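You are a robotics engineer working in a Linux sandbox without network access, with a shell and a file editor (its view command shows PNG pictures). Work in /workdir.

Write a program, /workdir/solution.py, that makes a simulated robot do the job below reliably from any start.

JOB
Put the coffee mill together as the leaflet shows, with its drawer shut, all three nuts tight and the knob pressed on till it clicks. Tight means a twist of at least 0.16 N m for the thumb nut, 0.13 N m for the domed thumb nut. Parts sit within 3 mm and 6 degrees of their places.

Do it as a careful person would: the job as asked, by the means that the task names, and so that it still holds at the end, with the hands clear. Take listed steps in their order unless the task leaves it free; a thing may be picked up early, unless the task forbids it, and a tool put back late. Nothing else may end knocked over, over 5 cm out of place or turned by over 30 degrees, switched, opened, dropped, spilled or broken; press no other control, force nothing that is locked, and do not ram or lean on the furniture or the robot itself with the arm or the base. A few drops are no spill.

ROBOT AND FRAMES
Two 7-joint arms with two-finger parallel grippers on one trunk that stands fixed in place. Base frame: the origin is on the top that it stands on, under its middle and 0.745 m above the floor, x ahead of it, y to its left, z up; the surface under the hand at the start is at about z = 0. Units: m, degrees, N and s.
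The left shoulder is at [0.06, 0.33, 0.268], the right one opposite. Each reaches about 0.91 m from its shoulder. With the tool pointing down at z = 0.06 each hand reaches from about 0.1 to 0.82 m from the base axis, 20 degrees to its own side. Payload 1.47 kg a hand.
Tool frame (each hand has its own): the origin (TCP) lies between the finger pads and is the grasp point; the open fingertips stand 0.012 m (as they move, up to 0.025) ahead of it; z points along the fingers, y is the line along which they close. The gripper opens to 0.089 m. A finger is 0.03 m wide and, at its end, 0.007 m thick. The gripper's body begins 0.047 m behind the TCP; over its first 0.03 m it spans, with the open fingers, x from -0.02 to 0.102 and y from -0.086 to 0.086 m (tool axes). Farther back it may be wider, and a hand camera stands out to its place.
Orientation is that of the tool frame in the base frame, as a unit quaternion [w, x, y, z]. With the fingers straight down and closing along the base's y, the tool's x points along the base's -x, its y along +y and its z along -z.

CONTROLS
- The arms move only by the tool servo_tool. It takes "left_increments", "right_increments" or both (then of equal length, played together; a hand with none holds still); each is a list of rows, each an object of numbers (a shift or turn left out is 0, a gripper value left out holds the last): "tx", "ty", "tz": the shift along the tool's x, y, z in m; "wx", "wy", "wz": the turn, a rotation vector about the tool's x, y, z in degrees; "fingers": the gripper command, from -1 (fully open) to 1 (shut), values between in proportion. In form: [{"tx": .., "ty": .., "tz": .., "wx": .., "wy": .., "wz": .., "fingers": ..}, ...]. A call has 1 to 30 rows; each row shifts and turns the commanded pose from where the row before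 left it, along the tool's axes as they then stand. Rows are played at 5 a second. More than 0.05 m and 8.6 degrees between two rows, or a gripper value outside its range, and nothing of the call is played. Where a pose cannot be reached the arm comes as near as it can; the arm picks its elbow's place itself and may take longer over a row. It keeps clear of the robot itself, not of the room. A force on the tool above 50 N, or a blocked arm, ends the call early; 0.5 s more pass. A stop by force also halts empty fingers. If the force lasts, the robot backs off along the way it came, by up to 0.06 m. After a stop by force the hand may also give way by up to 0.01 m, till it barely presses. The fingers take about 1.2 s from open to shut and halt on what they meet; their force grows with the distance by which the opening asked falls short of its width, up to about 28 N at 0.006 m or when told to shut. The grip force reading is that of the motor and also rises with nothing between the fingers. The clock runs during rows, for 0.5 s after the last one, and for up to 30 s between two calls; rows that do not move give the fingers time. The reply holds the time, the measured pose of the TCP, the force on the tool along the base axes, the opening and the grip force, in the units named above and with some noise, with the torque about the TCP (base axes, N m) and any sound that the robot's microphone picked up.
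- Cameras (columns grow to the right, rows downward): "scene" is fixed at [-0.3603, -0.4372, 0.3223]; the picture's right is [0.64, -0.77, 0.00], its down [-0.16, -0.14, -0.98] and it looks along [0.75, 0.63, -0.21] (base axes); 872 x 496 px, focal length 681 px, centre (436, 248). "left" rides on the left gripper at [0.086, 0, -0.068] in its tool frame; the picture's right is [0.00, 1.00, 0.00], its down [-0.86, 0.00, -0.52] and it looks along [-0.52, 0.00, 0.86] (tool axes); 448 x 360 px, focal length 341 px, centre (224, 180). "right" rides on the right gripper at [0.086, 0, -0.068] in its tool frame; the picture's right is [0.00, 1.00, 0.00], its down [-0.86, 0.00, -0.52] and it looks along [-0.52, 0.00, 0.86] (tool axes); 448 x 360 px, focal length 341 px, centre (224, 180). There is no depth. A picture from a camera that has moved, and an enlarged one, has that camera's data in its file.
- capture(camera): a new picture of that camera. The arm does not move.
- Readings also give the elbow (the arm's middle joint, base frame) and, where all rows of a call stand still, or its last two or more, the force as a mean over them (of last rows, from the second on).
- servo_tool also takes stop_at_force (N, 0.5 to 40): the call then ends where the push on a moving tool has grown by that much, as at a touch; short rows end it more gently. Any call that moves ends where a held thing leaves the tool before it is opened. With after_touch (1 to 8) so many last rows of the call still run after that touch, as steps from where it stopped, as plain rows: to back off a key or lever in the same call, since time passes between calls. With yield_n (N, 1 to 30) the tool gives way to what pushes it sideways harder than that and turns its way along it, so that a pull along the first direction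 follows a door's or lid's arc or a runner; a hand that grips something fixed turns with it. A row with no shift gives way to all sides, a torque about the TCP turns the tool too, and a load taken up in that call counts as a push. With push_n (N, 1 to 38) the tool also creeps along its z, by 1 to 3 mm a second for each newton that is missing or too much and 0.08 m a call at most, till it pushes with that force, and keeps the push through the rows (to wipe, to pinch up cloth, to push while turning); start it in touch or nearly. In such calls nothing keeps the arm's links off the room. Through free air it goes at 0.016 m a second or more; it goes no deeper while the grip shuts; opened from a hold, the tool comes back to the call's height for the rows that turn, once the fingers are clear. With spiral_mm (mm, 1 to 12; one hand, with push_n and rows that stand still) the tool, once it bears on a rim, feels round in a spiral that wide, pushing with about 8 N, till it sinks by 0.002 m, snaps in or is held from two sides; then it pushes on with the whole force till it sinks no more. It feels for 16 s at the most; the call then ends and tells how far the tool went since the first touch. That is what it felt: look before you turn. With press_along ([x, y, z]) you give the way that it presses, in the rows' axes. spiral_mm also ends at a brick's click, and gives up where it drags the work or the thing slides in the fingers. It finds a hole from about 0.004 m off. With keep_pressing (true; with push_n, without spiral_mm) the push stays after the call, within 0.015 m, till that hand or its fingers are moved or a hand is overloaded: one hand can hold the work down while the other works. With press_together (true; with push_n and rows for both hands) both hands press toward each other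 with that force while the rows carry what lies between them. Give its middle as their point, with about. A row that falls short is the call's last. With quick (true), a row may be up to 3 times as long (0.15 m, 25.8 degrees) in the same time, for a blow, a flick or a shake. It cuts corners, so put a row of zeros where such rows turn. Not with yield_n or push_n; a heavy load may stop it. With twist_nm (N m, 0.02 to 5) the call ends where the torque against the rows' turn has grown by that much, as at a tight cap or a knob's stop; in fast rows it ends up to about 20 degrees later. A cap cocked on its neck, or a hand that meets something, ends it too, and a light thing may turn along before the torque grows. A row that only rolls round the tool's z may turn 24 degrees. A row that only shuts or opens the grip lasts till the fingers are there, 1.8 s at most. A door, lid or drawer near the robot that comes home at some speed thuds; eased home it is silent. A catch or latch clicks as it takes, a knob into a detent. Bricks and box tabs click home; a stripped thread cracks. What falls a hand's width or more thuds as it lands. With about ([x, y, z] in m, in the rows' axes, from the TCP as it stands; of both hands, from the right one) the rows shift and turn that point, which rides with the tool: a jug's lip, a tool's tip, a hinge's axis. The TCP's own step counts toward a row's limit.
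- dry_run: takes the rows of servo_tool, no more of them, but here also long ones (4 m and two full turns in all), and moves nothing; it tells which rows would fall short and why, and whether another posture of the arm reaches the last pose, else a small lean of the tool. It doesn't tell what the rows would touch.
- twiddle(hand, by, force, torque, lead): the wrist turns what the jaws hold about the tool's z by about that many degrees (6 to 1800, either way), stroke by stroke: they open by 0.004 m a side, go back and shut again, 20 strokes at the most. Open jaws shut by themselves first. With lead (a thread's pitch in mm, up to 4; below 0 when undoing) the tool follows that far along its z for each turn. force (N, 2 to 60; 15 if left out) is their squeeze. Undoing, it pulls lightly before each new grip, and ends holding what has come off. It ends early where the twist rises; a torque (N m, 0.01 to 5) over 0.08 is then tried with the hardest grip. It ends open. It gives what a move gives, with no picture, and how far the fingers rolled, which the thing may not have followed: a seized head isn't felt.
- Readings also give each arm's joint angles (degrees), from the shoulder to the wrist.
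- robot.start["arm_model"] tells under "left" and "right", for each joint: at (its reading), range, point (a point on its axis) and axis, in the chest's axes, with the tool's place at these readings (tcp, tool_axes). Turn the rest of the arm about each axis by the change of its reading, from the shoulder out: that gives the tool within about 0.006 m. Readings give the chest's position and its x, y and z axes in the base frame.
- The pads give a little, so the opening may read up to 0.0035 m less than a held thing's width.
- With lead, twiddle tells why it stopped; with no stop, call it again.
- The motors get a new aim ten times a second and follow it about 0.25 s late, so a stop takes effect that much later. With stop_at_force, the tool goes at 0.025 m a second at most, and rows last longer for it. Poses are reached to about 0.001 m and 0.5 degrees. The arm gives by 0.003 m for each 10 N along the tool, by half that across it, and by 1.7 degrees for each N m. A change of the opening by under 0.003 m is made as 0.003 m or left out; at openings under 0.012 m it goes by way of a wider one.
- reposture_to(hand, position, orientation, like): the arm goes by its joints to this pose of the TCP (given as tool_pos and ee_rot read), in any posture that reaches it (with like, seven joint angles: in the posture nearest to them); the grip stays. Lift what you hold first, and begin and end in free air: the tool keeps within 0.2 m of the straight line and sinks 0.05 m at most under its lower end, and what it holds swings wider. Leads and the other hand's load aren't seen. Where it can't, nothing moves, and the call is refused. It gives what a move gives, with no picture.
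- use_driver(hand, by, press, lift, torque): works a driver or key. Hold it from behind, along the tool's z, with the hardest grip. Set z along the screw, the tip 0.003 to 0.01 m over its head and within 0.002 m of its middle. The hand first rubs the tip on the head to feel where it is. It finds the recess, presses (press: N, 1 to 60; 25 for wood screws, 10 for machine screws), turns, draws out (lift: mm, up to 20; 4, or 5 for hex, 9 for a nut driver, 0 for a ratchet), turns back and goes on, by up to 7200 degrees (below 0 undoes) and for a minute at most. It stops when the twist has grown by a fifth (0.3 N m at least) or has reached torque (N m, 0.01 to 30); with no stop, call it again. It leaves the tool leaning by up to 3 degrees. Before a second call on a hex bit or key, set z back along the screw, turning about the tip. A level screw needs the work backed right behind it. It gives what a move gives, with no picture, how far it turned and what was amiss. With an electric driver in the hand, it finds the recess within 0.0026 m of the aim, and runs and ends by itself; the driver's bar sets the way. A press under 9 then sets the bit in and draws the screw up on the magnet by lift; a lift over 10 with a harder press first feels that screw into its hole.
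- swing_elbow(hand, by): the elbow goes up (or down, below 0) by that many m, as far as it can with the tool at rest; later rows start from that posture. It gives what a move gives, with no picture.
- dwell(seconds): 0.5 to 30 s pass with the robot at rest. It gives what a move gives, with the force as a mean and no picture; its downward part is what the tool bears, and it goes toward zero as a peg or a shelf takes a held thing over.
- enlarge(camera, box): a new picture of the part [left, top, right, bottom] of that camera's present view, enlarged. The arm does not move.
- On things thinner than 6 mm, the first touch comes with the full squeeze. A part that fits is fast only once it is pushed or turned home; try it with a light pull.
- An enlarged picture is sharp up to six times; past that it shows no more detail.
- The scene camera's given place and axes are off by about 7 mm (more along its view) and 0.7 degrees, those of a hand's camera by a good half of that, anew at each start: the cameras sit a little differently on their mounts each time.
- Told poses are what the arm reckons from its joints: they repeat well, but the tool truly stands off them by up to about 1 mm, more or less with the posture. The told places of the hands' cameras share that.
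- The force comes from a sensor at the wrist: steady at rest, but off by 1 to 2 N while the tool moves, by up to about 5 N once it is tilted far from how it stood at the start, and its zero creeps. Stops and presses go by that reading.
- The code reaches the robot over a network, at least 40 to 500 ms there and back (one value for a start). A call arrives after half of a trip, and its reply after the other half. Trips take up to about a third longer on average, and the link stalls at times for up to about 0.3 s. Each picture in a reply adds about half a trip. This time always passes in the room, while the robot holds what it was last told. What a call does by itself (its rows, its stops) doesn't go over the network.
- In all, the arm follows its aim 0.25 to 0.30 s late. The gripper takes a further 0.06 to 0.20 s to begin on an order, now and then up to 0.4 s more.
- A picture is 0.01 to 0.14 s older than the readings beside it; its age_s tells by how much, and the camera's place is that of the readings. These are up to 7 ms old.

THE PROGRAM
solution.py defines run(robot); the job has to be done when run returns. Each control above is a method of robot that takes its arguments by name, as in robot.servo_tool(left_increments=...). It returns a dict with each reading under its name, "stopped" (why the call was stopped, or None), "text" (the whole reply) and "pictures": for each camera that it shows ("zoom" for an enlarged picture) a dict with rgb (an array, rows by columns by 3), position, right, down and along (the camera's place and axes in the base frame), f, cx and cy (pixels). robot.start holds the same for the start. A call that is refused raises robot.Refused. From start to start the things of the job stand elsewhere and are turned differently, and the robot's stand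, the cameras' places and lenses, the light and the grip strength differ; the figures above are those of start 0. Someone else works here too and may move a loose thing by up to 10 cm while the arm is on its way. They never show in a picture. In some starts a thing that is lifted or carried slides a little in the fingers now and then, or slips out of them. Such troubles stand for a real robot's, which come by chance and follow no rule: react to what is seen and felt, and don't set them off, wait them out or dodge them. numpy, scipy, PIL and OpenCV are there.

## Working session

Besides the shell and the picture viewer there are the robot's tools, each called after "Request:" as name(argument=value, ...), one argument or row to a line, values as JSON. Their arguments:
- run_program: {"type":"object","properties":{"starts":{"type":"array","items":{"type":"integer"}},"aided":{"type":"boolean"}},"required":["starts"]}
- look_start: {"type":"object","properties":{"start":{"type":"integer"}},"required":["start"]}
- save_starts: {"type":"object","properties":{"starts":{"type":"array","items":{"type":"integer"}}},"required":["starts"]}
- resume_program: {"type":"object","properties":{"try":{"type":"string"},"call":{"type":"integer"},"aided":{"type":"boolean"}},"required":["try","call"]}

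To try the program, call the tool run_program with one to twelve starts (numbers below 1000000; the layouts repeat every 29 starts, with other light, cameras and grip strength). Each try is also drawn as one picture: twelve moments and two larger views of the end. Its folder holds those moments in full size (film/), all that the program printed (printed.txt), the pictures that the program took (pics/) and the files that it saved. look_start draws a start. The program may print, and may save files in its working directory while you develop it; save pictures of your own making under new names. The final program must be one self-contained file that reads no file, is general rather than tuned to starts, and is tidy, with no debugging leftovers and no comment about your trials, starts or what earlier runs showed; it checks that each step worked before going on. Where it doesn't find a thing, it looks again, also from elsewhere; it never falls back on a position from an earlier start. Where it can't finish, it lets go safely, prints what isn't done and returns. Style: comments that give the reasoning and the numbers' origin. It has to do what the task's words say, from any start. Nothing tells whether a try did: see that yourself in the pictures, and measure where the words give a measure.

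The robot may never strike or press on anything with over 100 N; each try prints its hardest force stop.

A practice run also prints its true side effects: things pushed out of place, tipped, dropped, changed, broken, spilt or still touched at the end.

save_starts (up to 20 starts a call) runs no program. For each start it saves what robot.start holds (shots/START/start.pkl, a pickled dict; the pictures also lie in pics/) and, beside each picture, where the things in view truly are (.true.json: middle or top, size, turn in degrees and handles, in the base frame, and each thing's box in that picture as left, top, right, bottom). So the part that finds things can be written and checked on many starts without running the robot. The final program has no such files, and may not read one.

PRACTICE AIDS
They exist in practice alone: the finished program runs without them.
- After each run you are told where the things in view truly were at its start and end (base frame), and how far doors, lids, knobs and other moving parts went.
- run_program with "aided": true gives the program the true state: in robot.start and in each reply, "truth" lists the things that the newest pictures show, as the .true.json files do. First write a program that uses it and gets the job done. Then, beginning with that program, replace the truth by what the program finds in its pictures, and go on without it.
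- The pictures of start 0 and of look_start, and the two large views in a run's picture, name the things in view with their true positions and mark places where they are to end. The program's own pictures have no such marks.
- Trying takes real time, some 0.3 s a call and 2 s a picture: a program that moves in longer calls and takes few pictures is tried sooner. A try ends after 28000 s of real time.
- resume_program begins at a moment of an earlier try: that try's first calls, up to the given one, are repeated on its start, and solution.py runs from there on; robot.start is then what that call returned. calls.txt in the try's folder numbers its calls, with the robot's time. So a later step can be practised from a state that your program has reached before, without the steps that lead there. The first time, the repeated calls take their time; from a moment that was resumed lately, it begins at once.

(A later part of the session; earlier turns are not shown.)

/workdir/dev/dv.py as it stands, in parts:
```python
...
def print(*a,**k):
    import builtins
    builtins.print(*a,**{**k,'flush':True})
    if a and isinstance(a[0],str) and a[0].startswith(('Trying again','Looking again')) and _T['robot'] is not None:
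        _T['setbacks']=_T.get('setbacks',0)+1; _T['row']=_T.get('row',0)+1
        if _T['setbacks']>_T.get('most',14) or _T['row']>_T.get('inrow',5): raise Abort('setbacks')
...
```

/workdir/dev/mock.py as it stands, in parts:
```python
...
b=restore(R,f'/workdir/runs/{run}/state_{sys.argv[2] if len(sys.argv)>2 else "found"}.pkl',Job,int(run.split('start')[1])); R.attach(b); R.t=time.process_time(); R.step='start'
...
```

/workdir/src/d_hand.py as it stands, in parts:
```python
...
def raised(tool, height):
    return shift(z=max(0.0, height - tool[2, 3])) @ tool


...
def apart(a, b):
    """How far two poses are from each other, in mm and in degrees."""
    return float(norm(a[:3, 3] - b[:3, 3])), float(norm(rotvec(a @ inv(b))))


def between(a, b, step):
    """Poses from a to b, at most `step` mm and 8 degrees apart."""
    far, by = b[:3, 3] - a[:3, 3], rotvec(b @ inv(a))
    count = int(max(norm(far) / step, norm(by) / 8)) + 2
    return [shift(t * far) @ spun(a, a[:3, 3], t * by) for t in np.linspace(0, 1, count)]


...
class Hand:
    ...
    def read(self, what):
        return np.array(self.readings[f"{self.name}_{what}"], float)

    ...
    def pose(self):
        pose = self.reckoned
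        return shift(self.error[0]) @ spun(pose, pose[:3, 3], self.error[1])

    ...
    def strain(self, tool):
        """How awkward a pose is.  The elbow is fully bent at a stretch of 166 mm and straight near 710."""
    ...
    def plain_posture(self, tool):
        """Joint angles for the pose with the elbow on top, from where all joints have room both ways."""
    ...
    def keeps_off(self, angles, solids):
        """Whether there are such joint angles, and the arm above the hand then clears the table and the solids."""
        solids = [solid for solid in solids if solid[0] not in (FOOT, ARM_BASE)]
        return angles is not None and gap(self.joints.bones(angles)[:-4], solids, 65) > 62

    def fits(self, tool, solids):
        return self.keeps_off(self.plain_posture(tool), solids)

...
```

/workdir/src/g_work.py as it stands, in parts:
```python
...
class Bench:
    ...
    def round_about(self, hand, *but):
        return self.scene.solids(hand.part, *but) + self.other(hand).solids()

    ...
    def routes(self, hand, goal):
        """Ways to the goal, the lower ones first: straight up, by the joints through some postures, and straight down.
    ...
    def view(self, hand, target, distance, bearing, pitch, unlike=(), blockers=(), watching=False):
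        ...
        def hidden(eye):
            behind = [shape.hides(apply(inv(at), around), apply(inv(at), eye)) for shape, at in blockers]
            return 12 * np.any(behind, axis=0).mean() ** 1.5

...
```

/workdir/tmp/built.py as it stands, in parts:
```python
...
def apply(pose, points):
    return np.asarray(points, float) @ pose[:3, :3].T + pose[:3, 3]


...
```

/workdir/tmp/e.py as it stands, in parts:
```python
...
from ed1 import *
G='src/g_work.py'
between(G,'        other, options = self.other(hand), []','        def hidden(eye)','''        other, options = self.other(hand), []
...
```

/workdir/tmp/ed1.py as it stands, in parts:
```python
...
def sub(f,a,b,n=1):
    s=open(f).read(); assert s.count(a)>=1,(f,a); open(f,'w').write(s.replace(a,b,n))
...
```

```bash
cd /workdir; sed -n 330,600p src/h_job.py; cat dev/full.py dev/mockall.sh
```

```text
        if sure < 0.4 or norm((pose - nut.pose)[:2, 3]) > 3 or tilt_of(pose) > 12:
            hand.move(hand.pose @ shift(z=-20))
            self.inspect(nut)
            raise Setback(f"the {nut.name} isn't where it was")
        tool = shift(apply(pose, nut.shape.middle) - nut.middle) @ way[1]
        nut.pose = pose
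        hand.move(tool @ shift(z=-STAND_OFF), step=15.0)
        hand.feel(tool, 5.0, 5.0)
        turns = (self.in_mill(nut) - nut.due)[2, 3] / PITCH + (2.5 if torque > SNUG else -0.6)
        sunk, stopped = 0.0, ""
        while turns > 0.1 and "torque asked" not in stopped:
            # The hand drifts by a few tenths of a mm in each turn, so it is set right after every second one.
            hand.align(shift(z=-sunk) @ tool @ turn(Z, rotvec(inv(tool) @ hand.pose)[2]))
            reply = hand.call("twiddle", hand=hand.name, by=360.0 * min(turns, 2), lead=PITCH, torque=torque)
            stopped, sunk = reply["stopped"] or "", (tool - hand.pose)[2, 3]
            turns -= 1 if stopped else 2
            trace("twiddle", reply["stopped"], (hand.pose - tool)[:3, 3], round(hand.roll(hand.pose)), hand.opening, hand.read("wrist_force"), [l for l in reply["text"].split("truth")[0].split("\n") if l.startswith(("fingers", "strokes", "sound"))], truth_of(nut.name))
        nut.pose = shift(z=-min(sunk, (self.in_mill(nut) - nut.due)[2, 3])) @ nut.pose
        hand.move(hand.pose @ shift(z=-STAND_OFF), step=12.0)
        if torque > SNUG and "torque asked" not in stopped:
            raise Setback(f"the {nut.name} didn't get tight")
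        return hand

    def tighten_nuts(self, nut):
        """A nut that is tightened alone tips the bridge up, so the first is only run down till the second is tight."""
        first, second = self.nuts
        if nut is first:
            return self.screw_down(nut, SNUG)
        self.inspect(second, self.screw_down(second, TIGHT[NUT]))
        hand = self.screw_down(first, TIGHT[NUT])
        self.inspect(first, hand)
        return hand

    def measure_crank(self):
        """The heading of the crank on the mill.  It may have been turned any way."""
        blockers = self.scene.blockers(self.crank, self.knob if self.knob.due is not None else None)
        pictures = self.look_closer(self.crank_at(0)[:3, 3], 92, [])
        self.measure_case(pictures, self.crank, self.knob)
        poses = sorted((self.crank_at(to) for to in range(0, 360, 3)),
                       key=lambda pose: -scan(CRANK, pose, np.zeros((1, 3)), pictures, 2.0, blockers)[0])
        sure, pose = settle(CRANK, poses[:4], pictures, blockers, (3, 3, 3, 4, 4, 6))
        trace("crank", round(sure, 2), heading((inv(self.scene.case.pose) @ pose)[:, 0]), tilt_of(pose), truth_of("crank"), show=(pictures, [(CRANK, pose)]))
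        if sure < 0.35:
            raise Setback("the crank wasn't made out")
        self.crank.pose = pose
        if self.knob.due is not None:
            self.knob.pose = pose @ shift(CRANK_ARM, 0, 11)
        return heading(self.in_mill(self.crank)[:, 0])

    def point_crank(self):
        """Turns the crank to its heading with the fingers loosely astride its arm."""
        for _ in range(4):
            by = wrap(CRANK_HEADING - self.measure_crank())
            if abs(by) < 2.5:
                return
            ways = []
            for spin, total in itertools.product((0, 180), (by, by - np.copysign(360, by))):
                # The fingers have 1.2 mm of play each side, which is 1.2 degrees at their outer edges.
                arc = np.linspace(0, total + np.copysign(1.2, total), int(abs(total) / 8) + 2)
                fork = shift(41, 0, 4.5) @ turn(Z, spin) @ DOWN @ shift(z=-tip_ahead(14))
                tools = [self.crank_at(CRANK_HEADING - by + t) @ fork for t in arc]
                ways.append([tools[0] @ shift(z=-STAND_OFF), *tools])
            hand, way = self.begin(ways, 20, [self.crank, self.knob])
            hand.align(way[0])
            hand.feel(way[1], 5.0, 5.0)
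            hand.open_to(14)
            hand.servo(rows_along([hand.pose, *way[1:]]) + [{}, {}], stop_at_force=8.0)
            hand.open_to(20)
            hand.move(hand.pose @ shift(z=-STAND_OFF), step=12.0)
        raise Setback("the crank doesn't stay as it is turned")

    def holder_for(self, to):
        """The cost, the hand, its way and its opening for stopping the crank when that has this heading.

        The fingers stand astride the crank's end or, shut, in its way.  They lean far over, so that
        the other hand has room to turn.
        """
        dome = Thing("", DOME, self.crank_at(to) @ shift(z=11), self.dome.sites)
        turning, options = self.turning_ways(dome), [(np.inf, None, None, 0)]
        swept = [(PALM, way[1]) for way in turning[::2]]
        for hand in self.hands:
            strain, turner, way = self.best_way(turning, 34, [self.dome, self.crank], [self.other(hand)])
            if not turner:
                continue
            other_arm = turner.joints.bones(turner.plain_posture(way[0]))
            for bearings, depth, opening in (((0, -15, 15), 9, 18.5), ((-90, -70, -110), -10, 0)):
                tools = [self.crank_at(to) @ shift(CRANK_ARM, 0, 7) @ turn(Z, bearing) @ turn(Y, lean) @ turn(Z, spin) @ DOWN
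                         @ shift(z=depth - tip_ahead(opening)) for bearing in bearings for lean in (55, 66, 78) for spin in (0, 180)]
                ways = [[tool @ shift(z=-30), tool] for tool in tools if hand.keeps_from(tool, other_arm)]
                cost, _, way = self.best_way(ways, opening, [self.crank], [hand], swept)
                options.append((strain + cost, hand, way, opening))
        return min(options, key=lambda option: option[0])

    def tighten_dome(self, dome):
        """The spindle would turn along with the nut, so the other hand stops the crank."""
        cost, holder, way, opening = self.holder_for(self.measure_crank())
        if cost == np.inf:
            raise Setback("no hand can hold the crank")
        trace("holding", cost, holder.name, opening)
        self.park(self.other(holder))
        holder.open_to(opening and opening + 7)
        self.travel(holder, way[0])
        try:
            holder.align(way[0])
            holder.feel(way[1], 5.0, 5.0)
            holder.open_to(opening)
            hand = self.screw_down(dome, TIGHT[DOME], [self.other(holder)])
        finally:
            holder.open_to(opening and opening + 7)
            holder.move(holder.pose @ shift(z=-50), step=12.0)
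            self.park(holder)
        return hand

    def press_knob(self, knob):
        """Presses with the shut fingers, harder and harder, till it clicks."""
        def clicked():
            return any(sound in hand.heard for hand in self.hands for sound in ("snap", "click"))

        top = shift(knob.pose[:3, 3]) @ shift(z=KNOB.high[2]) @ DOWN @ shift(z=PAD_END - tip_ahead(0))
        hand, (_, end) = self.begin([[tool @ shift(z=-15), tool @ shift(z=4)] for tool in any_way_round(top)], 0, [knob])
        hand.feel(end, 3.0, 2.0)
        trace("on knob", (hand.pose - top)[:3, 3], truth_of("knob"))
        for force in (14.0, 26.0, 38.0):
            hand.servo([{}] * 10, push_n=force)
            trace("pressed", force, (hand.pose - top)[:3, 3], hand.read("wrist_force"), [h.heard for h in self.hands], truth_of("knob"))
            if clicked():
                break
        # The arm gives under the push, so the first 10 mm or so of the way back only ease that.
        hand.servo(rows_along(between(hand.pose, hand.pose @ shift(z=-STAND_OFF - 10), 6.0)) + [{}, {}])
        hand.open_to(FULL_OPEN)
        self.measure_crank()
        if not clicked():
            self.inspect(knob)
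            raise Setback("the knob didn't click")

    # ---- checking ----

    def misfit(self, part):
        """How far the part is from its place: the shift of its middle in the mill's frame, and the angle."""
        pose, due, middle = self.in_mill(part), part.due, part.shape.middle
        if part in (self.crank, self.knob):
            due = turn(Z, heading(apply(pose, middle)) - heading(apply(due, middle))) @ due
        return apply(pose, middle) - apply(due, middle), apart(pose, due)[1] if part.shape.period else tilt_of(pose)

    def inspect(self, part, hand=None):
        """Makes sure by pictures that the part sits in its place.  Before it is taken off, a second look is taken."""
        scene, shape = self.scene, part.shape
        for near in ([True] if hand else []) + [False]:
            point = apply(part.pose, (-10, 0, 25)) if part is self.drawer and not near else part.middle
            if near:
                pictures = self.look_at_mill(hand, point, shape.radius + 10)
            else:
                shots = [(point, shape.radius + 14), (point, 130)]
                pictures, wide = self.look_twice(hand or self.hand_for(point), shots, scene.blockers(part))
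                self.measure_case(wide)
            due = scene.case.pose @ part.due
            found = [self.measure(part, pictures, (3, 3, 3, 4, 4, 4), start) for start in (part.pose, due)]
            if not near and max(sure for sure, _ in found) < scene.SURE and part is not self.drawer:
                heights = lowest(shape, due) + np.array([-4, 24])  # it may hang askew on a rim
                found.append(recognise(shape, point[:2], pictures, (0, 30), scene.blockers(part), heights))
            sure, pose = max(found, key=lambda f: f[0])
            part.pose = pose if sure > 0.4 else part.pose
            off, turned = self.misfit(part)
            trace("inspect", part.name, [round(f[0], 2) for f in found], off, round(turned, 1), truth_of(part.name), show=(pictures, [(shape, pose)]))
            # A crank sags by up to 6 degrees till its nut is tight.
            sag = part is self.crank and not self.dome.done
            if sure > 0.4 and norm(off) < 2.5 + 1.5 * sag and turned < 4.5 + 3.5 * sag:
                return
        if sure <= 0.4:
            part.lose()
        elif shape not in self.finishes or norm(off[1:] if part is self.drawer else off[:2]) > 3:
            part.due = None
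        raise Setback(f"the {part.name} doesn't sit right")

    def fit_part(self, part):
        """One try at a step of the leaflet.  Tells whether it is done."""
        if part.pose is None:
            self.look_for(part, self.scene.case.middle if part.missed_at is None else part.missed_at)
        if part.due is None:
            self.bring(part)
        if part.due is None:
            return False
        hand = min(self.hands, key=lambda hand: norm(hand.pose[:3, 3] - part.middle))
        self.inspect(part, self.finishes[part.shape](part) if part.shape in self.finishes else hand)
        if part in (self.dome, self.knob):
            self.point_crank()
        return True

    def assemble(self):
        """Takes the steps in order.  If a part has come off again, it goes back to that step."""
        tries, doubt = collections.Counter(), None
        while todo := [part for part in self.scene.parts if not part.done]:
            part = todo[0]
            tries[part] += 1
            if tries[part] > TRIES:
                return
            try:
                if doubt is not None:
                    point, doubt = doubt, None
                    self.take_stock(point)
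                part.done = self.fit_part(part)
                checkpoint(self, part)
            except (Setback, self.hands[0].robot.Refused) as setback:
                print(f"Trying again, as {setback}.")
                tries[part] += 4 * isinstance(setback, Lost)
                doubt = setback.point if isinstance(setback, Obstructed) else None
            for part in self.scene.parts:
                part.done &= part.due is not None

    def stand_clear(self):
        """Sets down what is still held, and takes both hands out of the way."""
        for hand in sorted(self.hands, key=lambda hand: hand.pose[2, 3], reverse=True):
            for step in (self.set_aside, self.put_down, self.park):
                with contextlib.suppress(Setback, hand.robot.Refused):
                    if hand.part or step == self.park:
                        step(hand)

    def set_aside(self, hand):
        aside, moving = self.resting_plan(self.planner(hand.part), [])
        if moving:
            self.carry(hand.part, aside, moving)

    def put_down(self, hand):
        hand.feel(shift(z=-lowest(hand.part.shape, hand.part.pose) - 3) @ hand.pose, 4.0, 5.0)
        self.let_go(hand)


def run(robot):
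    job = Job(robot)
    for _ in range(3):
        try:
            job.get_bearings()
        except (Setback, robot.Refused) as setback:
            print(f"Looking again, as {setback}.")
        else:
            checkpoint(job, None)
            job.assemble()
            break
    job.stand_clear()
    left = [part.name for part in job.scene.parts if not part.done]
    print("Not fitted: " + ", ".join(left) + "." if left else "The mill is put together.")
import os; os.environ['OMP_NUM_THREADS']=os.environ['OPENBLAS_NUM_THREADS']='1'
import sys,json; sys.path.insert(0,'/workdir/dev')
import dv
dv.cv2.setNumThreads(1)
def run(robot):
    cfg=json.load(open('/workdir/dev/cfg.json')); start=os.getcwd().split('start')[-1]
    dv._T.update({**cfg['all'],**cfg.get(start,{})})
    if dv._T.get('doubt'):
        hs=dv.Bench.has_slid; dv.Bench.has_slid=lambda b,h:hs(b,h) or not h.doubt
    try: dv.run(dv.Counted(robot))
    except dv.Abort as e: print('ABORT',e)
    print('real',round(dv.time.time()-dv._T['t0']),'cpu',round(dv.time.process_time()))
#!/bin/bash
cd /workdir
R=${@:-$(ls -d runs/02[5-9]_start*/state_found.pkl | cut -d/ -f2)}
echo $R | tr ' ' '\n' | xargs -P2 -I{} sh -c 'timeout 500 python3 dev/mock.py {} > tmp/mk/{}.txt 2>&1'
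for r in $R; do cut -c1-700 tmp/mk/$r.txt; done
```

```bash
cd /workdir; cat src/f_grip.py; sed -n 45,90p src/b_parts.py
```

```text
# ---------------------------------------------------------------------------------------------
# Choosing a grip that suits both where a part lies and where it is to go.
# ---------------------------------------------------------------------------------------------
class Site:
    """Where pads can bear on a part: along a line `band` long, on two sides `width` apart.

    The pose lies midway, with y across the pads and z along the line, down through the part.
    """

    def __init__(self, at, width, band, cost=0.0, on_ends=False):
        """Pads on the ends of a round part cover its hole, so they only serve to move it about the table."""
        self.pose, self.width, self.band, self.cost, self.on_ends = at @ DOWN, width, band, cost, on_ends
        self.leans = (-30, 0, 30) if on_ends else range(-165, 181, 15)

    def grips(self, lean):
        """Tool poses in the part's frame, with their costs.  Deep and central grips hold best."""
        line = np.linspace(-0.5, 0.5, 21) * self.band
        across, along = line * np.sin(np.radians(lean)), line * np.cos(np.radians(lean))
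        for x, depth in itertools.product((0, -6, 6, -10, 10), (2, 3.5, 5, 6.5, 8.5, 11, 15, 20)):
            covered = self.band * np.mean((np.abs(x - across) < 14) & (depth - along > PAD_END))
            if covered > min(4.0, 0.55 * self.band):
                cost = 2 * max(0.0, 1 - covered / min(self.band, 16)) + 0.5 * (x / 10) ** 2 + (3 / depth) ** 2
                yield self.cost + cost, self.pose @ turn(Y, lean) @ shift(-x, 0, depth - tip_ahead(self.width))


class Seat:
    """Where a part is to go: poses on a base that are all as good, and the way in as shifts from them."""

    def __init__(self, base, places, way, rim=0.0, rest=0.0, beyond=4.0, lean=np.eye(4), beside=()):
        """`rest` is how far above its place the part comes to rest, if it must then be screwed or pressed.

        The hand feels for that up to `beyond` lower.  A part that misses its hole stops `rim` higher.
        On the way, the part is turned by `lean`.  `beside` are other things that the places depend on.
        """
        self.base, self.places, self.way = base, places, [shift(step) for step in np.array(way, float)]
        self.rim, self.rest, self.beyond, self.lean, self.beside = rim, rest, beyond, lean, beside

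    def pose(self, index, step=None):
        """The part's pose at that step of the way, or at its end."""
        end = shift(z=self.rest) @ self.places[index]
        return self.base.pose @ (end if step is None else step @ end @ self.lean)

    def sweep(self, index, points, step):
        """Where points (in the part's frame) pass on the way in."""
        way = [self.pose(index, at) for at in (*self.way, None)]
        return np.vstack([apply(p, points) for a, b in zip(way, way[1:]) for p in between(a, b, step)])


def any_way_round(pose):
    return [pose @ turn(Z, spin) for spin in range(0, 360, 15)]


Plan = collections.namedtuple("Plan", "cost hand start grip width spread index")
COSTLIEST = 16.0  # a plan that is easy in every way costs under 1, and each awkward thing adds some 2 to 4
STAND_OFF = 45.0  # the hand comes in along its fingers from that far back


def feeling_round(shape, widely):
    """The shifts and turns with which a part that bears on a rim is tried.

    With play and chamfers, each try covers about 1 mm round it.  A long part is also turned by as much at its ends.
    """
    for radius, bearings in ((1.2, (0, 180, 90, 270)), (2.2, (45, 225, 135, 315, 0, 180, 90, 270)))[:1 + widely]:
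        for bearing in bearings:
            yield radius * turn(Z, bearing)[:3, 0], 0.0
        for sign in (1, -1) if shape.period else ():
            yield np.zeros(3), sign * np.degrees(radius / shape.radius)


def tightness(least):
    """The cost of passing that near to something.  Things are located to about 0.5 mm."""
    return np.inf if least < 1.0 else (max(0.0, 4.5 - least) / 2.5) ** 2


def room_to_grip(tool, width, own, solids):
    """The cost, and how much wider than the part the fingers should be as they come or go."""
    cost = tightness(gap(apply(tool, hull(round(width + 2))), solids, 5))
    if cost == np.inf:
        return np.inf, 0
    choices = []
    for spread, penalty in ((14, 0.0), (8, 0.4)):
        points = hull(round(min(width + spread, FULL_OPEN)))
        sweep = np.vstack([apply(tool @ shift(z=-back), points) for back in (0, 6, 14, 26, STAND_OFF)])
        choices.append((max(cost, tightness(gap(sweep, solids + own, 5))) + penalty, spread))
        if choices[-1][0] <= cost + 0.4:
            break
    return min(choices)


class Choice:
    """The poses of a part in which one grip could be taken, or let go, the cheapest first.

    Room is costly to work out.  So it is left out at first, then bounded, and then worked out for one pose at a time.
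    """

    def __init__(self, strains, bounds, judge):
        self.strains, self.bounds, self.judge = strains, bounds, judge
        self.ranking = [(min(strains.values(), default=np.inf), None, None)]  # cost, index and spread

    def refine(self):
        _, index, _ = self.ranking.pop(0)
        if index is None:
            indices = list(self.strains)
            costs = [self.strains[i] + tightness(least) for i, least in zip(indices, self.bounds(indices))]
            self.ranking = sorted(zip(costs, indices, itertools.repeat(None))) + [(np.inf, np.inf, None)]
        elif index in self.strains:
            room, spread = self.judge(index)
            bisect.insort(self.ranking, (self.strains.get(index, np.inf) + room, index, spread))


class Planner:
    """Finds the best way to take a part and bring it to a seat without letting go."""

    def __init__(self, scene, hands, part, pose):
        self.scene, self.part, self.solids = scene, part, scene.solids(part)
        # With its y level, a round part that lies offers a grip in which both fingers are equally high.
        self.starts = [pose] if part.shape.period else any_way_round(pose @ turn(Z, heading(pose[2, :2])))
        self.offers = []  # each with a hand, a grip that stands for several like ones, and those with their choices
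        for hand in hands:
            if hand.part is part and pose is part.pose:
                held = Choice({0: 0.0}, lambda _: [np.inf], lambda _: (0.0, 0))
                self.offers = [(hand, inv(hand.hold), False, [(0.0, inv(hand.hold), hand.gripped, held)])]
                return
            for site in part.sites:
                for lean in site.leans:
                    rough = site.pose @ turn(Y, lean) @ shift(z=-15)
                    if strains := self.strains(hand, rough, dict(enumerate(self.starts))):
                        grips = [(cost, grip, site.width, self.choice(hand, grip, site.width, self.starts, strains))
                                 for cost, grip in site.grips(lean)]
                        self.offers.append((hand, rough, site.on_ends, grips))

    def strains(self, hand, grip, poses):
        """How awkward the grip is at each of the poses that it can reach.  What has failed before is shunned."""
        def cost(tool):
            near = [apart(tool, pose) for failed, pose in self.part.failures if failed is hand]
            return hand.strain(tool) + 2.0 * sum(far < 40 and turned < 25 for far, turned in near)

        return {i: strain for i, pose in poses.items() if (strain := cost(pose @ grip)) < np.inf}

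    def choice(self, hand, grip, width, poses, strains, seat=None):
        shape, points = self.part.shape, hull(round(width + 2))

        def bounds(indices):
            if not indices or not seat and shape.distance(apply(grip, points)).min() < 0.2:
                return []
            return gap_bounds([poses[i] @ grip for i in indices], sketch(round(width + 2)), self.solids)

        def judge(index):
            tool = poses[index] @ grip
            # A part that is held already can be let go, however near it has slid to the fingers.
            own = [] if hand.part is self.part and len(self.offers) == 1 else [(shape, poses[index])]
            room, spread = room_to_grip(tool, width, own, self.solids)
            if seat and room < np.inf:
                room = max(room, tightness(gap(seat.sweep(index, apply(grip, points), 12), self.solids, 5)))
            back = tool @ shift(z=-STAND_OFF)
            above = seat.pose(index, seat.way[0]) @ grip if seat else raised(back, CRUISING)
            if room < np.inf and not all(hand.fits(pose, self.solids) for pose in (tool, back, above)):
                del strains[index]  # the like grips share this table, and would fail as well
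            return room, spread

        return Choice(strains, bounds, judge)

    def plan(self, seat, most=COSTLIEST, indices=None):
        """The best plan, if one costs under `most`, for any of the seat's places or for those listed."""
        scene, part, queue = self.scene, self.part, []
        loose, places = scene.blockers(part, *scene.mill), [seat.pose(i) for i in range(len(seat.places))]
        free = {i: places[i] for i in (range(len(places)) if indices is None else indices)
                if seat.base not in scene.mill or gap(seat.sweep(i, part.shape.skin[:700], 8) + 4 * Z, loose) > 2}
        for hand, rough, on_ends, grips in self.offers:
            grips = [grip for grip in grips if grip[0] + grip[3].ranking[0][0] < most]
            strains = self.strains(hand, rough, free) if grips and not (on_ends and seat.base in scene.mill) else {}
            for cost, grip, width, picking in grips * bool(strains):
                placing = self.choice(hand, grip, width, places, strains, seat)
                queue.append((0.0, len(queue), cost, hand, grip, width, picking, placing))
        while queue and queue[0][0] < most:
            _, *offer = heapq.heappop(queue)
            _, cost, hand, grip, width, picking, placing = offer
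            (taking, start, spread), (leaving, index, judged) = picking.ranking[0], placing.ranking[0]
            total = cost + taking + leaving
            if total < most and (not queue or total <= queue[0][0]):
                if spread is not None and judged is not None:
                    return Plan(total, hand, self.starts[start], grip, width, spread, index)
                (picking if spread is None else placing).refine()
            heapq.heappush(queue, (total, *offer))
        return None


def kit():
    """The parts in the leaflet's order, each with the places where it can be gripped."""
    def across(at, width, band, cost=0.0):
        return [Site(at @ turn(Z, spin), width, band, cost) for spin in (0, 180)]

    def round_by(radius, low, high, cost=0.0):
        return [Site(shift(z=(low + high) / 2), 2 * radius, high - low, cost)]

    def by_ends(length):
        return [Site(shift(z=length / 2) @ turn(Y, -90) @ turn(Z, spin), length, 4, 0.5, on_ends=True) for spin in (90, -90)]

    return [
        Thing("drawer", DRAWER, sites=[site for x in (20, 30, 45) for site in across(shift(x, 0, 24), 56, 18)]),
        Thing("spindle", SPINDLE, sites=round_by(4.9, 66, 88) + round_by(4.9, 46, 68, 0.3)),
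        Thing("burr ring", RING, sites=round_by(23, 17, 27)),
        # The hopper is wider than the fingers open.  Flat pads on its curved wall stay 5.6 mm apart.
        Thing("hopper", HOPPER, sites=across(shift(0, 43, 38), 5.6, 8) + round_by(27, 0, 13, 1.0)),
        Thing("bridge bar", BRIDGE, sites=across(shift(z=3.9) @ turn(Z, 90), 22, 7.8)),
        *(Thing("thumb nut", NUT, sites=round_by(11.6, 4, 14) + by_ends(14)) for _ in range(2)),
        *(Thing("half lid", LID, sites=[Site(at, 13.8, 9) for at in any_way_round(shift(26.7, 0, 20.5))]) for _ in range(2)),
        Thing("notched wheel", WHEEL, sites=round_by(16.6, 0, 11.8) + by_ends(11.8)),
        Thing("crank", CRANK, sites=across(shift(29, 0, 7.4), 11.6, 7)),
        Thing("domed nut", DOME, sites=round_by(10.6, 0, 12) + by_ends(20.8)),
        Thing("knob", KNOB, sites=round_by(13.4, 15, 28) + by_ends(36))]
BRIDGE = Shape(box(-11, 11, -67, 67, 0, 7.8, stuff="grey"), rod(5.6, -0.05, 7.85, hole=True),
               *(rod(3.7, -0.05, 7.85, hole=True, at=shift(y=y)) for y in (-POST_Y, POST_Y)), period=180)
NUT = Shape(lathe((4.1, 0), (6.8, 0), (6.8, 4), (11.4, 4), (11.4, 14), (4.1, 14), (3.2, 13.1), (3.2, 0.9),
                  stuff="brass"), cell=0.4, period=0)
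LID = Shape(
    Piece(segment(46.7, 11.9), (7.2, 10.5), stuff="brown"), Piece(segment(41.6, 12.6), (0, 7.2), stuff="wood"),
    lathe((0, 10.5), (4.9, 10.5), (4.9, 14.8), (5.9, 14.8), (6.9, 15.8), (6.9, 25), (6.3, 26.4), (4.9, 27), (0, 27),
          at=shift(26.7), stuff="brass"))
WHEEL = Shape(lathe((6.4, 0), (16.4, 0), (16.4, 11.8), (6.4, 11.8), (5.5, 10.9), (5.5, 0.9), stuff="grey"), cell=0.4, period=0)
CRANK = Shape(
    rod(11, 0, 11, stuff="red"), box(0, CRANK_ARM, -5.8, 5.8, 3.8, 10.9, stuff="red"),
    rod(8, 0, 11, at=shift(CRANK_ARM), stuff="red"), pin(2.9, 11, 23, at=shift(CRANK_ARM), stuff="grey"),
    box(-3.9, 3.9, -3.9, 3.9, -0.05, 11.05, hole=True))
DOME = Shape(lathe((3.5, 0), (10.4, 0), (10.4, 12), (9, 12), (8, 16), (4.9, 19.5), (0, 20.8), (0, 12), (2.7, 12),
                   (2.7, 0.8), stuff="grey"), cell=0.4, period=0)
KNOB = Shape(lathe((4.4, 0), (7.5, 0), (7.5, 2.9), (13, 14), (13.6, 19.7), (13.3, 28), (10.8, 33), (5.3, 35.5),
                   (0, 36), (0, 13), (3.3, 13), (3.3, 1), stuff="ebony"), cell=0.4, period=0)

# What stands round about: two boards that the parts come on, one with a holder and one with two
# battens, and the leaflet, which leans back.
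BOARD = Shape(box(-135, 135, -120, 120, 0, BOARD_TOP, stuff="wood"), cell=2.0)
HOLDER = Shape(lathe((4.5, 10), (19.8, 10), (19.8, 26), (4.5, 26), at=shift(75, -65), stuff="wood"))
BATTENS = Shape(*(box(10, 50, y - 4, y + 4, 10, 18, stuff="wood") for y in (-30, 30)))
LEAFLET = Shape(box(0, 3, -210, 210, 3, 300, at=turn(Y, 27.3), stuff="grey"), cell=3.0)
WALL = Vast(box(0, 90, -1500, 1500, 0, 900), cell=30.0)
LEAFLET_DEPTH = 190.0  # from its foot to the end of its strut, which stands at the wall

# ---------------------------------------------------------------------------------------------
# The hand, in the tool frame: the sizes given with the robot, and the rest from pictures that
# one hand took of the other.  A finger has its origin at the middle of its pad's tip.
# ---------------------------------------------------------------------------------------------
FULL_OPEN = 88.8
CAMERA = shift(86.6, 0, -68.2) @ turn(Y, -31.14) @ turn(Z, 90)
EDGEWISE = turn(X, 90) @ turn(Y, 90)  # for outlines given as (y, z) and drawn out along x
FLATWISE = turn(X, 90)                # for outlines given as (x, z) and drawn out along y
PAD_END = 2.2                         # the rubber ends that far short of the nominal fingertip
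BACKING = box(-8.3, 8.3, 7, 13.9, -44, -12.7)
TIP = Shape(Piece(rounded(14.9, -39.6, -PAD_END, 2.8), (-2, -0.15), at=FLATWISE),
            Piece(rounded(16.3, -41, -2.1, 1.5), (-7, -2), at=FLATWISE), BACKING, cell=0.6)
FINGER = Shape(
    Piece(rounded(16, -41, 0, 2), (-7, 0), at=FLATWISE), BACKING, box(-13, 13, 4, 17, -58, -39),
    Piece([(8, -44), (14, -38), (32, -56), (50, -60), (50, -80), (8, -80)], (-8, 8), at=EDGEWISE), cell=1.0)
PALM = Shape(
    Piece([(-20, -46), (26, -46), (37, -150), (-37, -150)], (-52, 52), at=FLATWISE),
    box(-54, -28, -22, 22, -119, -79), box(68, 106, -14, 14, -94, -60),
    Piece([(30, -130), (30, -112), (75, -80), (85, -92)], (-7, 7), at=FLATWISE),
```

```bash
cd /workdir; cat dev/mock.py; (FH=400 dev/mockall.sh 027_start12 | cut -c1-400)
```

```text
"""kinematic mock: runs the job on a found state without the simulator. usage: mock.py RUN [state]"""
import os; os.environ['OMP_NUM_THREADS']=os.environ['OPENBLAS_NUM_THREADS']='1'
import sys; sys.path.insert(0,'/workdir/dev')
import dv
from dv import *
class Refused(Exception): pass
class Mock:
    Refused=Refused
    def __init__(s): s.start={}; s.n=0; s.worst={}
    def attach(s,b):
        s.b=b; s.q={h.name:h.read('joint angles') for h in b.hands}; s.T={h.name:h.reckoned for h in b.hands}; s.w={h.name:h.opening for h in b.hands}; s.H={h.name:h for h in b.hands}; s.stop=0
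        for h in b.hands: h.error=np.zeros(3),np.zeros(3)
    def reply(s,stopped=None,text=''):
        r={'stopped':stopped,'text':text}; s.n+=1
        for k,T in s.T.items(): r.update({k+'_tool_pos':T[:3,3]/1000,k+'_ee_rot':np.roll(Rotation.from_matrix(T[:3,:3]).as_quat(),1),k+'_joint angles':s.q[k],k+'_gripper_width':s.w[k]/1000,k+'_wrist_force':np.zeros(3)})
        return r
    def watch(s,k,q):
        h=s.H[k]; bones=h.joints.bones(q)[:-4]; sc=s.b.scene
        g=gap(bones,[x for x in sc.solids(h.part) if x[0] not in(FOOT,ARM_BASE)],90)
        o=s.b.other(h); d=KDTree(o.joints.bones(s.q[o.name])).query(h.joints.bones(q))[0].min()
        for key,v in(('room',g),('arms',d)):
            if v<s.worst.get(key,(1e9,))[0]: s.worst[key]=(round(v),k,s.step)+((q.round().tolist(),[f.name for f in __import__('traceback').extract_stack()[-9:-3]]) if v<65 else ())
    def play(s,k,rows,dry=False):
        T,q=s.T[k],s.q[k]
        for i,r in enumerate(rows):
            N=T@shift(*[1000*r.get(a,0) for a in('tx','ty','tz')])@turn([r.get(a,0) for a in('wx','wy','wz')])
            for P in (between(T,N,30)[1:] if apart(T,N)>(1e-6,1e-6) else []):
                q2=s.H[k].joints.solve(P,q)
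                if q2 is None:
                    if not dry: print('   SHORT',k,P[:3,3],q,[f.name for f in __import__('traceback').extract_stack()[-8:-4]]); s.T[k],s.q[k]=T,q
                    return False
                q=q2
            T=N
            if not dry:
                if 'fingers' in r: s.w[k]=max(FULL_OPEN*(1-r['fingers'])/2,s.stop if r['fingers']>.9 else 0)
                if i%3==0: s.watch(k,q)
        if not dry: s.T[k],s.q[k]=T,q
        return True
    def servo_tool(s,push_n=None,**kw):
        k='left' if 'left_increments' in kw else 'right'
        return s.reply(None if s.play(k,kw[k+'_increments']) else 'short','heard: snap' if push_n else '')
    def dry_run(s,**kw):
        k='left' if 'left_increments' in kw else 'right'
        return {'text':'ok' if s.play(k,kw[k+'_increments'],True) else 'fall short'}
    def reposture_to(s,hand,position,orientation,like):
        a,c=s.q[hand],np.array(like)
        for t in np.linspace(0,1,8): s.watch(hand,a+t*(c-a))
        s.q[hand]=c; s.T[hand]=s.H[hand].joints.forward(c); return s.reply()
    def twiddle(s,hand,by,lead,torque):
        s.play(hand,[{'tz':by/360000*lead}]); return s.reply('torque asked' if torque>SNUG and s.b.nut_low(s.T[hand]) else None)
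class Pic:
    def __init__(s,T): s.eye=(T@CAMERA)[:3,3]; s.blockers=[]
Hand.look=lambda h,*a:Pic(h.pose)
dv.fit=lambda shape,pose,*a,**k:pose
dv.agreement=lambda *a,**k:.8
dv.levelled=lambda shape,pose,*a:pose
Bench.see_in_hand=lambda b,h,near,**k:(.8,near)
dv.scan=lambda shape,pose,shifts,*a,**k:-norm(shifts,axis=1)-1000*(apart(pose,R.b.scene.parts[[p.shape for p in R.b.scene.parts].index(shape)].pose)[1]>99)
if os.environ.get('DOUBT'):
    Bench.has_slid=lambda b,h:True
    _lt=Bench.look_twice
    def lt(b,hand,shots,blockers,watching=False):
        r=_lt(b,hand,shots,blockers,watching)
        if watching:
            p=b.other(hand).part; P=apply(p.pose,p.shape.skin[:60])
            vis=[round(1-np.any([s.hides(apply(inv(at),P),apply(inv(at),q.eye)) for s,at in blockers],axis=0).mean(),1) for q in r[0]]
            R.vis=getattr(R,'vis',[])+[f"{p.name.split()[-1]} {vis[0]}/{vis[1]} {angle(r[0][0].eye-p.middle,r[0][1].eye-p.middle):.0f}"]
        return r
    Bench.look_twice=lt
_pick=Bench.pick
def pick(b,part,plan):
    R.stop=plan.width
    try: _pick(b,part,plan)
    finally: R.stop=0
Bench.pick=pick
def lower(b,h,seat,i):
    for st in(*seat.way[-3 if h.part.shape is DRAWER else -2:],None): h.move(seat.pose(i,st)@inv(h.hold))
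Bench.lower=lower; Job.slide_in=lower
def look_again(b,t):
    b.look_closer(t.middle,t.shape.radius+22); ti=tilt_of(t.pose); a=t.pose[:3,2]
    t.pose=spun(t.pose,t.middle,swing(a,Z if ti<45 else -Z if ti>120 else a*[1,1,0]))
    for _ in range(5): t.pose=shift(z=-2)@t.pose; T=b.scene.rested(t.shape,t.pose); t.pose,stop=T,T is not t.pose; 
    P=apply(t.pose,t.shape.points); on=any(bd.shape is BOARD and bd.shape.exact(apply(inv(bd.pose),[[*t.middle[:2],5]]))[0]<0 for bd in b.scene.boards)
    t.pose=shift(z=on*BOARD_TOP-P[:,2].min())@t.pose
Bench.look_again=look_again
def look_for(b,t,p): t.pose=KEEP[t]
Bench.look_for=look_for
_lose=Thing.lose; KEEP={}
def lose(t): KEEP[t]=t.pose; _lose(t)
Thing.lose=lose
def square(b):
    b.look_closer(apply(b.spindle.pose,SQUARE.middle),14); b.sq=getattr(b,'sq',0)+1; return 30 if b.sq==1 else 0
Job.measure_square=square
def crank(b):
    b.look_closer(b.crank_at(0)[:3,3],92,[])
    if getattr(b,'pointing',0): b.crank.pose=b.crank_at(CRANK_HEADING+(8 if b.pointing==1 else 0)); b.pointing+=1
    if b.knob.due is not None: b.knob.pose=b.crank.pose@shift(CRANK_ARM,0,11)
    return heading(b.in_mill(b.crank)[:,0])
Job.measure_crank=crank
_pc=Job.point_crank
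def pc(b): b.pointing=1; _pc(b); b.pointing=0
Job.point_crank=pc
Job.nut_low=lambda b,T:any(n.due is not None and norm((n.pose-T)[:2,3])<5 and T[2,3]<(b.scene.case.pose@n.due)[2,3]+n.sites[0].pose[2,3]-n.sites[0].band/2+tip_ahead(n.sites[0].width)+1.5 for n in(*b.nuts,b.dome))
out=[]
def trace(*a,show=None):
    if a[0] in('plan','setting down','making room','nudge','to seat','holding'): out.append(' '.join(str(round(x,1) if isinstance(x,float) else np.round(x) if isinstance(x,np.ndarray) else x) for x in (a[:8] if a[0]=='plan' and a[1]=='drawer' else a[:6] if a[0]=='plan' else a)))
def checkpoint(b,part):
    R.step=part.name
    if part.done:
        t=time.process_time(); line=' | '.join(out); out.clear()
        if len(sys.argv)>3 or 'down' in line or 'room' in line or 'nudge' in line or 'Trying' in line or t-R.t>18 or part.name=='drawer' or any(float(x)>6 for x in re.findall(r'(?:left|right|holding) (\d+\.\d)',line)): print('  ',f'[{t-R.t:.0f}s]',line)
        R.t=t
import re,builtins
def pr(*a,**k):
    out.append(' '.join(map(str,a))); R.bad=getattr(R,'bad',0)+1
    if R.bad>3: print('   STUCK',R.step,' | '.join(out)[:900]); os._exit(0)
dv.trace,dv.checkpoint,dv.print=trace,checkpoint,pr
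import functools,faulthandler; faulthandler.dump_traceback_later(int(os.environ.get('FH',280)),exit=True)
run=sys.argv[1]; R=Mock(); print=functools.partial(builtins.print,flush=True)
b=restore(R,f'/workdir/runs/{run}/state_{sys.argv[2] if len(sys.argv)>2 else "found"}.pkl',Job,int(run.split('start')[1])); R.attach(b); R.t=time.process_time(); R.step='start'
for p in b.scene.parts:
    if p.due is None:
        if p.shape is KNOB and abs(tilt_of(p.pose)-90)<25: p.pose=spun(p.pose,p.middle,swing(p.pose[:3,2],p.pose[:3,2]*[1,1,0]))
        p.pose=b.scene.rested(p.shape,p.pose)
if os.environ.get('FUZZ'):
    from q2 import upto
    rng=np.random.default_rng(int(os.environ['FUZZ'])); runs=[d.split('/')[3] for d in sorted(glob.glob('/workdir/runs/02[5-8]_start*/state_found.pkl'))]
    for trial in range(int(os.environ.get('N',12))):
        k=int(rng.choice(eval(os.environ.get('K','[1,2,5,5,9,11,11,12,12]')))); run=rng.choice(runs); b0=upto(run,k); R=Mock(); R.start=b0.hands[0].robot.start; b=b0
        for h in b.hands: h.robot=R
        R.attach(b); R.step='start'; p=b.scene.parts[k]; sc=b.scene
        ti=rng.choice({SPINDLE:[90],KNOB:[90],RING:[0,90,180],WHEEL:[0,90],NUT:[0,90,180],DOME:[0,90,180]}.get(p.shape,[0])); home=p.middle
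        while True:
            T=turn(Z,rng.uniform(0,360))@turn(Y,ti); xy=home[:2]+rng.uniform(-90,90,2); T=shift(*(xy-apply(T,p.shape.middle)[:2]),-lowest(p.shape,T))@T
            P=apply(T,p.shape.skin); ins=np.mean([max(bd.shape.exact(apply(inv(bd.pose),P*[1,1,0]+[0,0,5])).__lt__(0).mean() for bd in sc.boards if bd.shape is BOARD)])
            T=shift(z=10*(ins>.9))@T
            if sc.is_bare(np.r_[xy,0]) and gap(apply(T,p.shape.skin)+Z,sc.solids(p))>.5 and min(norm(xy-h.shoulder[:2]) for h in b.hands)>170 and xy[0]>150: break
        p.pose=T; t0=time.process_time(); out.clear(); ok=False; m=p.middle
        for n in range(6):
            try:
                if p.pose is None: p.pose=KEEP[p]
                b.bring(p)
            except Setback as e: out.append('!!'+str(e))
            if p.due is not None: ok=True; break
        print('ok ' if ok else 'BAD',run,p.name,ti,m.round(),f'n={n+1} {time.process_time()-t0:.0f}s',R.worst.get('room',[0])[0],' | '.join(o.replace(p.name+' ','') for o in out if 'inf' not in o)[:260] if n or not ok else '')
    os._exit(0)
print(run); b.assemble(); b.stand_clear()
if hasattr(R,'vis'): print('   vis',', '.join(R.vis))
if out: print('   LEFT',' | '.join(out)[:1500])
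print('   ->',[p.name for p in b.scene.parts if not p.done] or 'done','calls',R.n,'cpu',round(time.process_time()),R.worst,flush=True)
027_start12
   STUCK drawer nudge drawer [38. 65.  0.] inf None | nudge drawer [53. 53.  0.] inf None | nudge drawer [19. 72.  0.] 1.5 40.0 | nudge drawer [53. 53.  0.] 1.0 40.0 | to seat drawer 2.2 tilt 15 | plan drawer left 2.2 tilt 15 grip [33.  0. 37.] | Trying again, as the left hand has no free way. | to seat drawer 3.8 tilt 15 | Trying again, as the left hand has no free way. | to seat drawer 5.8 tilt 
```

```bash
cd /workdir; cat > tmp/dbg12.py <<'EOF'
import re,sys
src=open('/workdir/dev/mock.py').read()
hook='''
_tr=Bench.travel
def tr(b,hand,goal):
    try: return _tr(b,hand,goal)
    except Setback:
        points, solids, ends = hand.points(), b.round_about(hand), (hand.pose, goal)
        print('FAIL travel',hand.name,hand.pose[:3,3].round(),goal[:3,3].round(),[round(gap(apply(e,points),solids),1) for e in ends],hand.strain(goal),hand.strain(hand.pose),hand.read('joint angles').round(),hand.plain_posture(goal))
        room = [gap(apply(end, points), solids) for end in ends]
        def free(pose):
            away = [norm(pose[:2, 3] - end[:2, 3]) + 2 * apart(pose, end)[1] for end in ends]
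            need = min(20, *(min(r - 1, r / 2, 5) + 0.3 * a for r, a in zip(room, away))) - 0.5
            return gap(apply(pose, points), solids, need + 1) > need
        for up, postures, over in b.routes(hand, goal):
            across = np.vstack([np.linspace(a, c, int(norm(c - a) / 4) + 2) for a, c in zip(postures, postures[1:])])
            print(round(up[2,3]),len(postures),[sum(not free(p) for p in w) for w in (between(hand.pose, up, 18),list(map(hand.joints.forward, across)),between(over, goal, 18))],sum(not hand.keeps_off(a,solids) for a in across[1:-1]))
        print([f.name for f in __import__('traceback').extract_stack()[-6:]])
        import pickle; pickle.dump((hand.pose,goal),open('/workdir/tmp/f12.pkl','wb'))
        os._exit(0)
Bench.travel=tr
'''
src=src.replace("run=sys.argv[1];",hook+"run=sys.argv[1];")
exec(src)
EOF
FH=400 python3 tmp/dbg12.py 027_start12
```

```text
027_start12
FAIL travel left [161. 188.  99.] [161. 188.  69.] [np.float64(8.5), np.float64(8.5)] 2.6865392437547126 2.1790036291596038 [  42.  -46.   -0.  175.   12.   62. -142.] None
99 2 [0, 0, 0] 0
134 2 [0, 0, 0] 0
179 2 [0, 0, 0] 0
229 2 [0, 0, 0] 0
289 2 [0, 0, 0] 0
359 2 [0, 0, 0] 0
99 4 [0, 10, 0] 0
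134 4 [0, 0, 0] 0
179 4 [0, 0, 0] 0
229 4 [0, 0, 0] 0
289 4 [0, 0, 0] 0
359 4 [0, 0, 0] 0
['fit_part', 'bring', 'carry', 'hover', 'go', 'tr']
```

```bash
cd /workdir; python3 - <<'EOF'
import sys; sys.path.insert(0,'tmp')
from ed1 import *
sub('src/f_grip.py','''            above = seat.pose(index, seat.way[0]) @ grip if seat else raised(back, CRUISING)
            if room < np.inf and not all(hand.fits(pose, self.solids) for pose in (tool, back, above)):''','''            way = [seat.pose(index, seat.way[i]) @ grip for i in (0, -2)] if seat else [raised(back, CRUISING)]
            if room < np.inf and not all(hand.fits(pose, self.solids) for pose in (tool, back, *way)):''')
EOF
cat tmp/ed1.py; DOUBT=1 FH=400 dev/mockall.sh 027_start12 030_start31 | cut -c1-600
```

```text
import re
def sub(f,a,b,n=1):
    s=open(f).read(); assert s.count(a)>=1,(f,a); open(f,'w').write(s.replace(a,b,n))
def between(f,a,b,new):
    s=open(f).read(); i=s.index(a); j=s.index(b,i) if b else len(s); open(f,'w').write(s[:i]+new+s[j:])
027_start12
   [43s] nudge drawer [38. 65.  0.] inf None | nudge drawer [53. 53.  0.] inf None | nudge drawer [19. 72.  0.] 1.5 40.0 | nudge drawer [53. 53.  0.] 1.0 40.0 | to seat drawer 6.9 tilt 30 | plan drawer left 6.9 tilt 30 grip [24.  0. 43.]
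   [13s] to seat half lid 0.7 tilt 0 | plan half lid right 0.7 tilt 0 | Trying again, as the left hand has no free way. | to seat half lid 2.0 tilt 0
   [5s] to seat domed nut 2.5 tilt 0 | plan domed nut right 2.5 tilt 0 | holding 2.0 right 18.5
   [7s] setting down [223. -29.  24.] 90.0 7.6 | plan knob left 0.9 tilt 15 | to seat knob 3.2 tilt 60 | plan knob right 3.2 tilt 30
   vis drawer 0.7/0.7 46, spindle 1.0/0.7 56, ring 0.8/0.8 78, hopper 0.9/0.6 46, bar 0.7/0.6 46, nut 0.7/0.6 90, nut 0.8/1.0 28, lid 0.9/0.8 63, lid 0.7/1.0 56, lid 1.0/0.7 56, wheel 0.8/0.6 22, crank 0.8/0.8 38, nut 0.8/0.5 90, knob 1.0/0.9 41
   -> done calls 555 cpu 115 {'room': (90, 'right', 'start'), 'arms': (153, 'left', 'half lid')}
030_start31
   [6s] to seat drawer 1.6 tilt 30 | plan drawer left 1.6 tilt 30 grip [32.  0. 33.]
   [12s] setting down [ 294. -323.   20.] 105.0 None | plan thumb nut right 8.7 tilt 37 | to seat thumb nut 3.7 tilt 30 | plan thumb nut left 3.7 tilt 60
   [24s] setting down [ 285. -196.   28.] 105.0 None | plan domed nut right 3.0 tilt 27 | to seat domed nut 4.5 tilt 30 | plan domed nut left 4.5 tilt 60 | Trying again, as the right hand finds no place to look from. | to seat domed nut 0.7 tilt 30 | holding 2.1 right 18.5
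   vis drawer 1.0/0.8 32, spindle 0.8/0.7 46, ring 1.0/0.7 86, hopper 1.0/1.0 41, bar 0.6/1.0 38, nut 0.6/0.1 40, nut 0.7/1.0 38, lid 0.9/1.0 46, lid 0.9/1.0 40, wheel 0.7/0.2 30, crank 0.8/1.0 54, nut 1.0/0.8 33, knob 1.0/0.9 38
   -> done calls 535 cpu 108 {'room': (65, 'left', 'thumb nut'), 'arms': (152, 'right', 'thumb nut')}
```

```bash
cd /workdir; python3 - <<'EOF'
import sys; sys.path.insert(0,'tmp')
from ed1 import *
sub('src/g_work.py','return 12 * np.any(behind, axis=0).mean() ** 1.5','return 20 * np.any(behind, axis=0).mean() ** 1.5')
EOF
python3 dev/lint.py; cmp solution.py dev/full.py; cat dev/cfg.json
```

```text
2567 lines
{"all":{"limit":5600,"inrow":5,"most":16},"36":{"doubt":true}}
```

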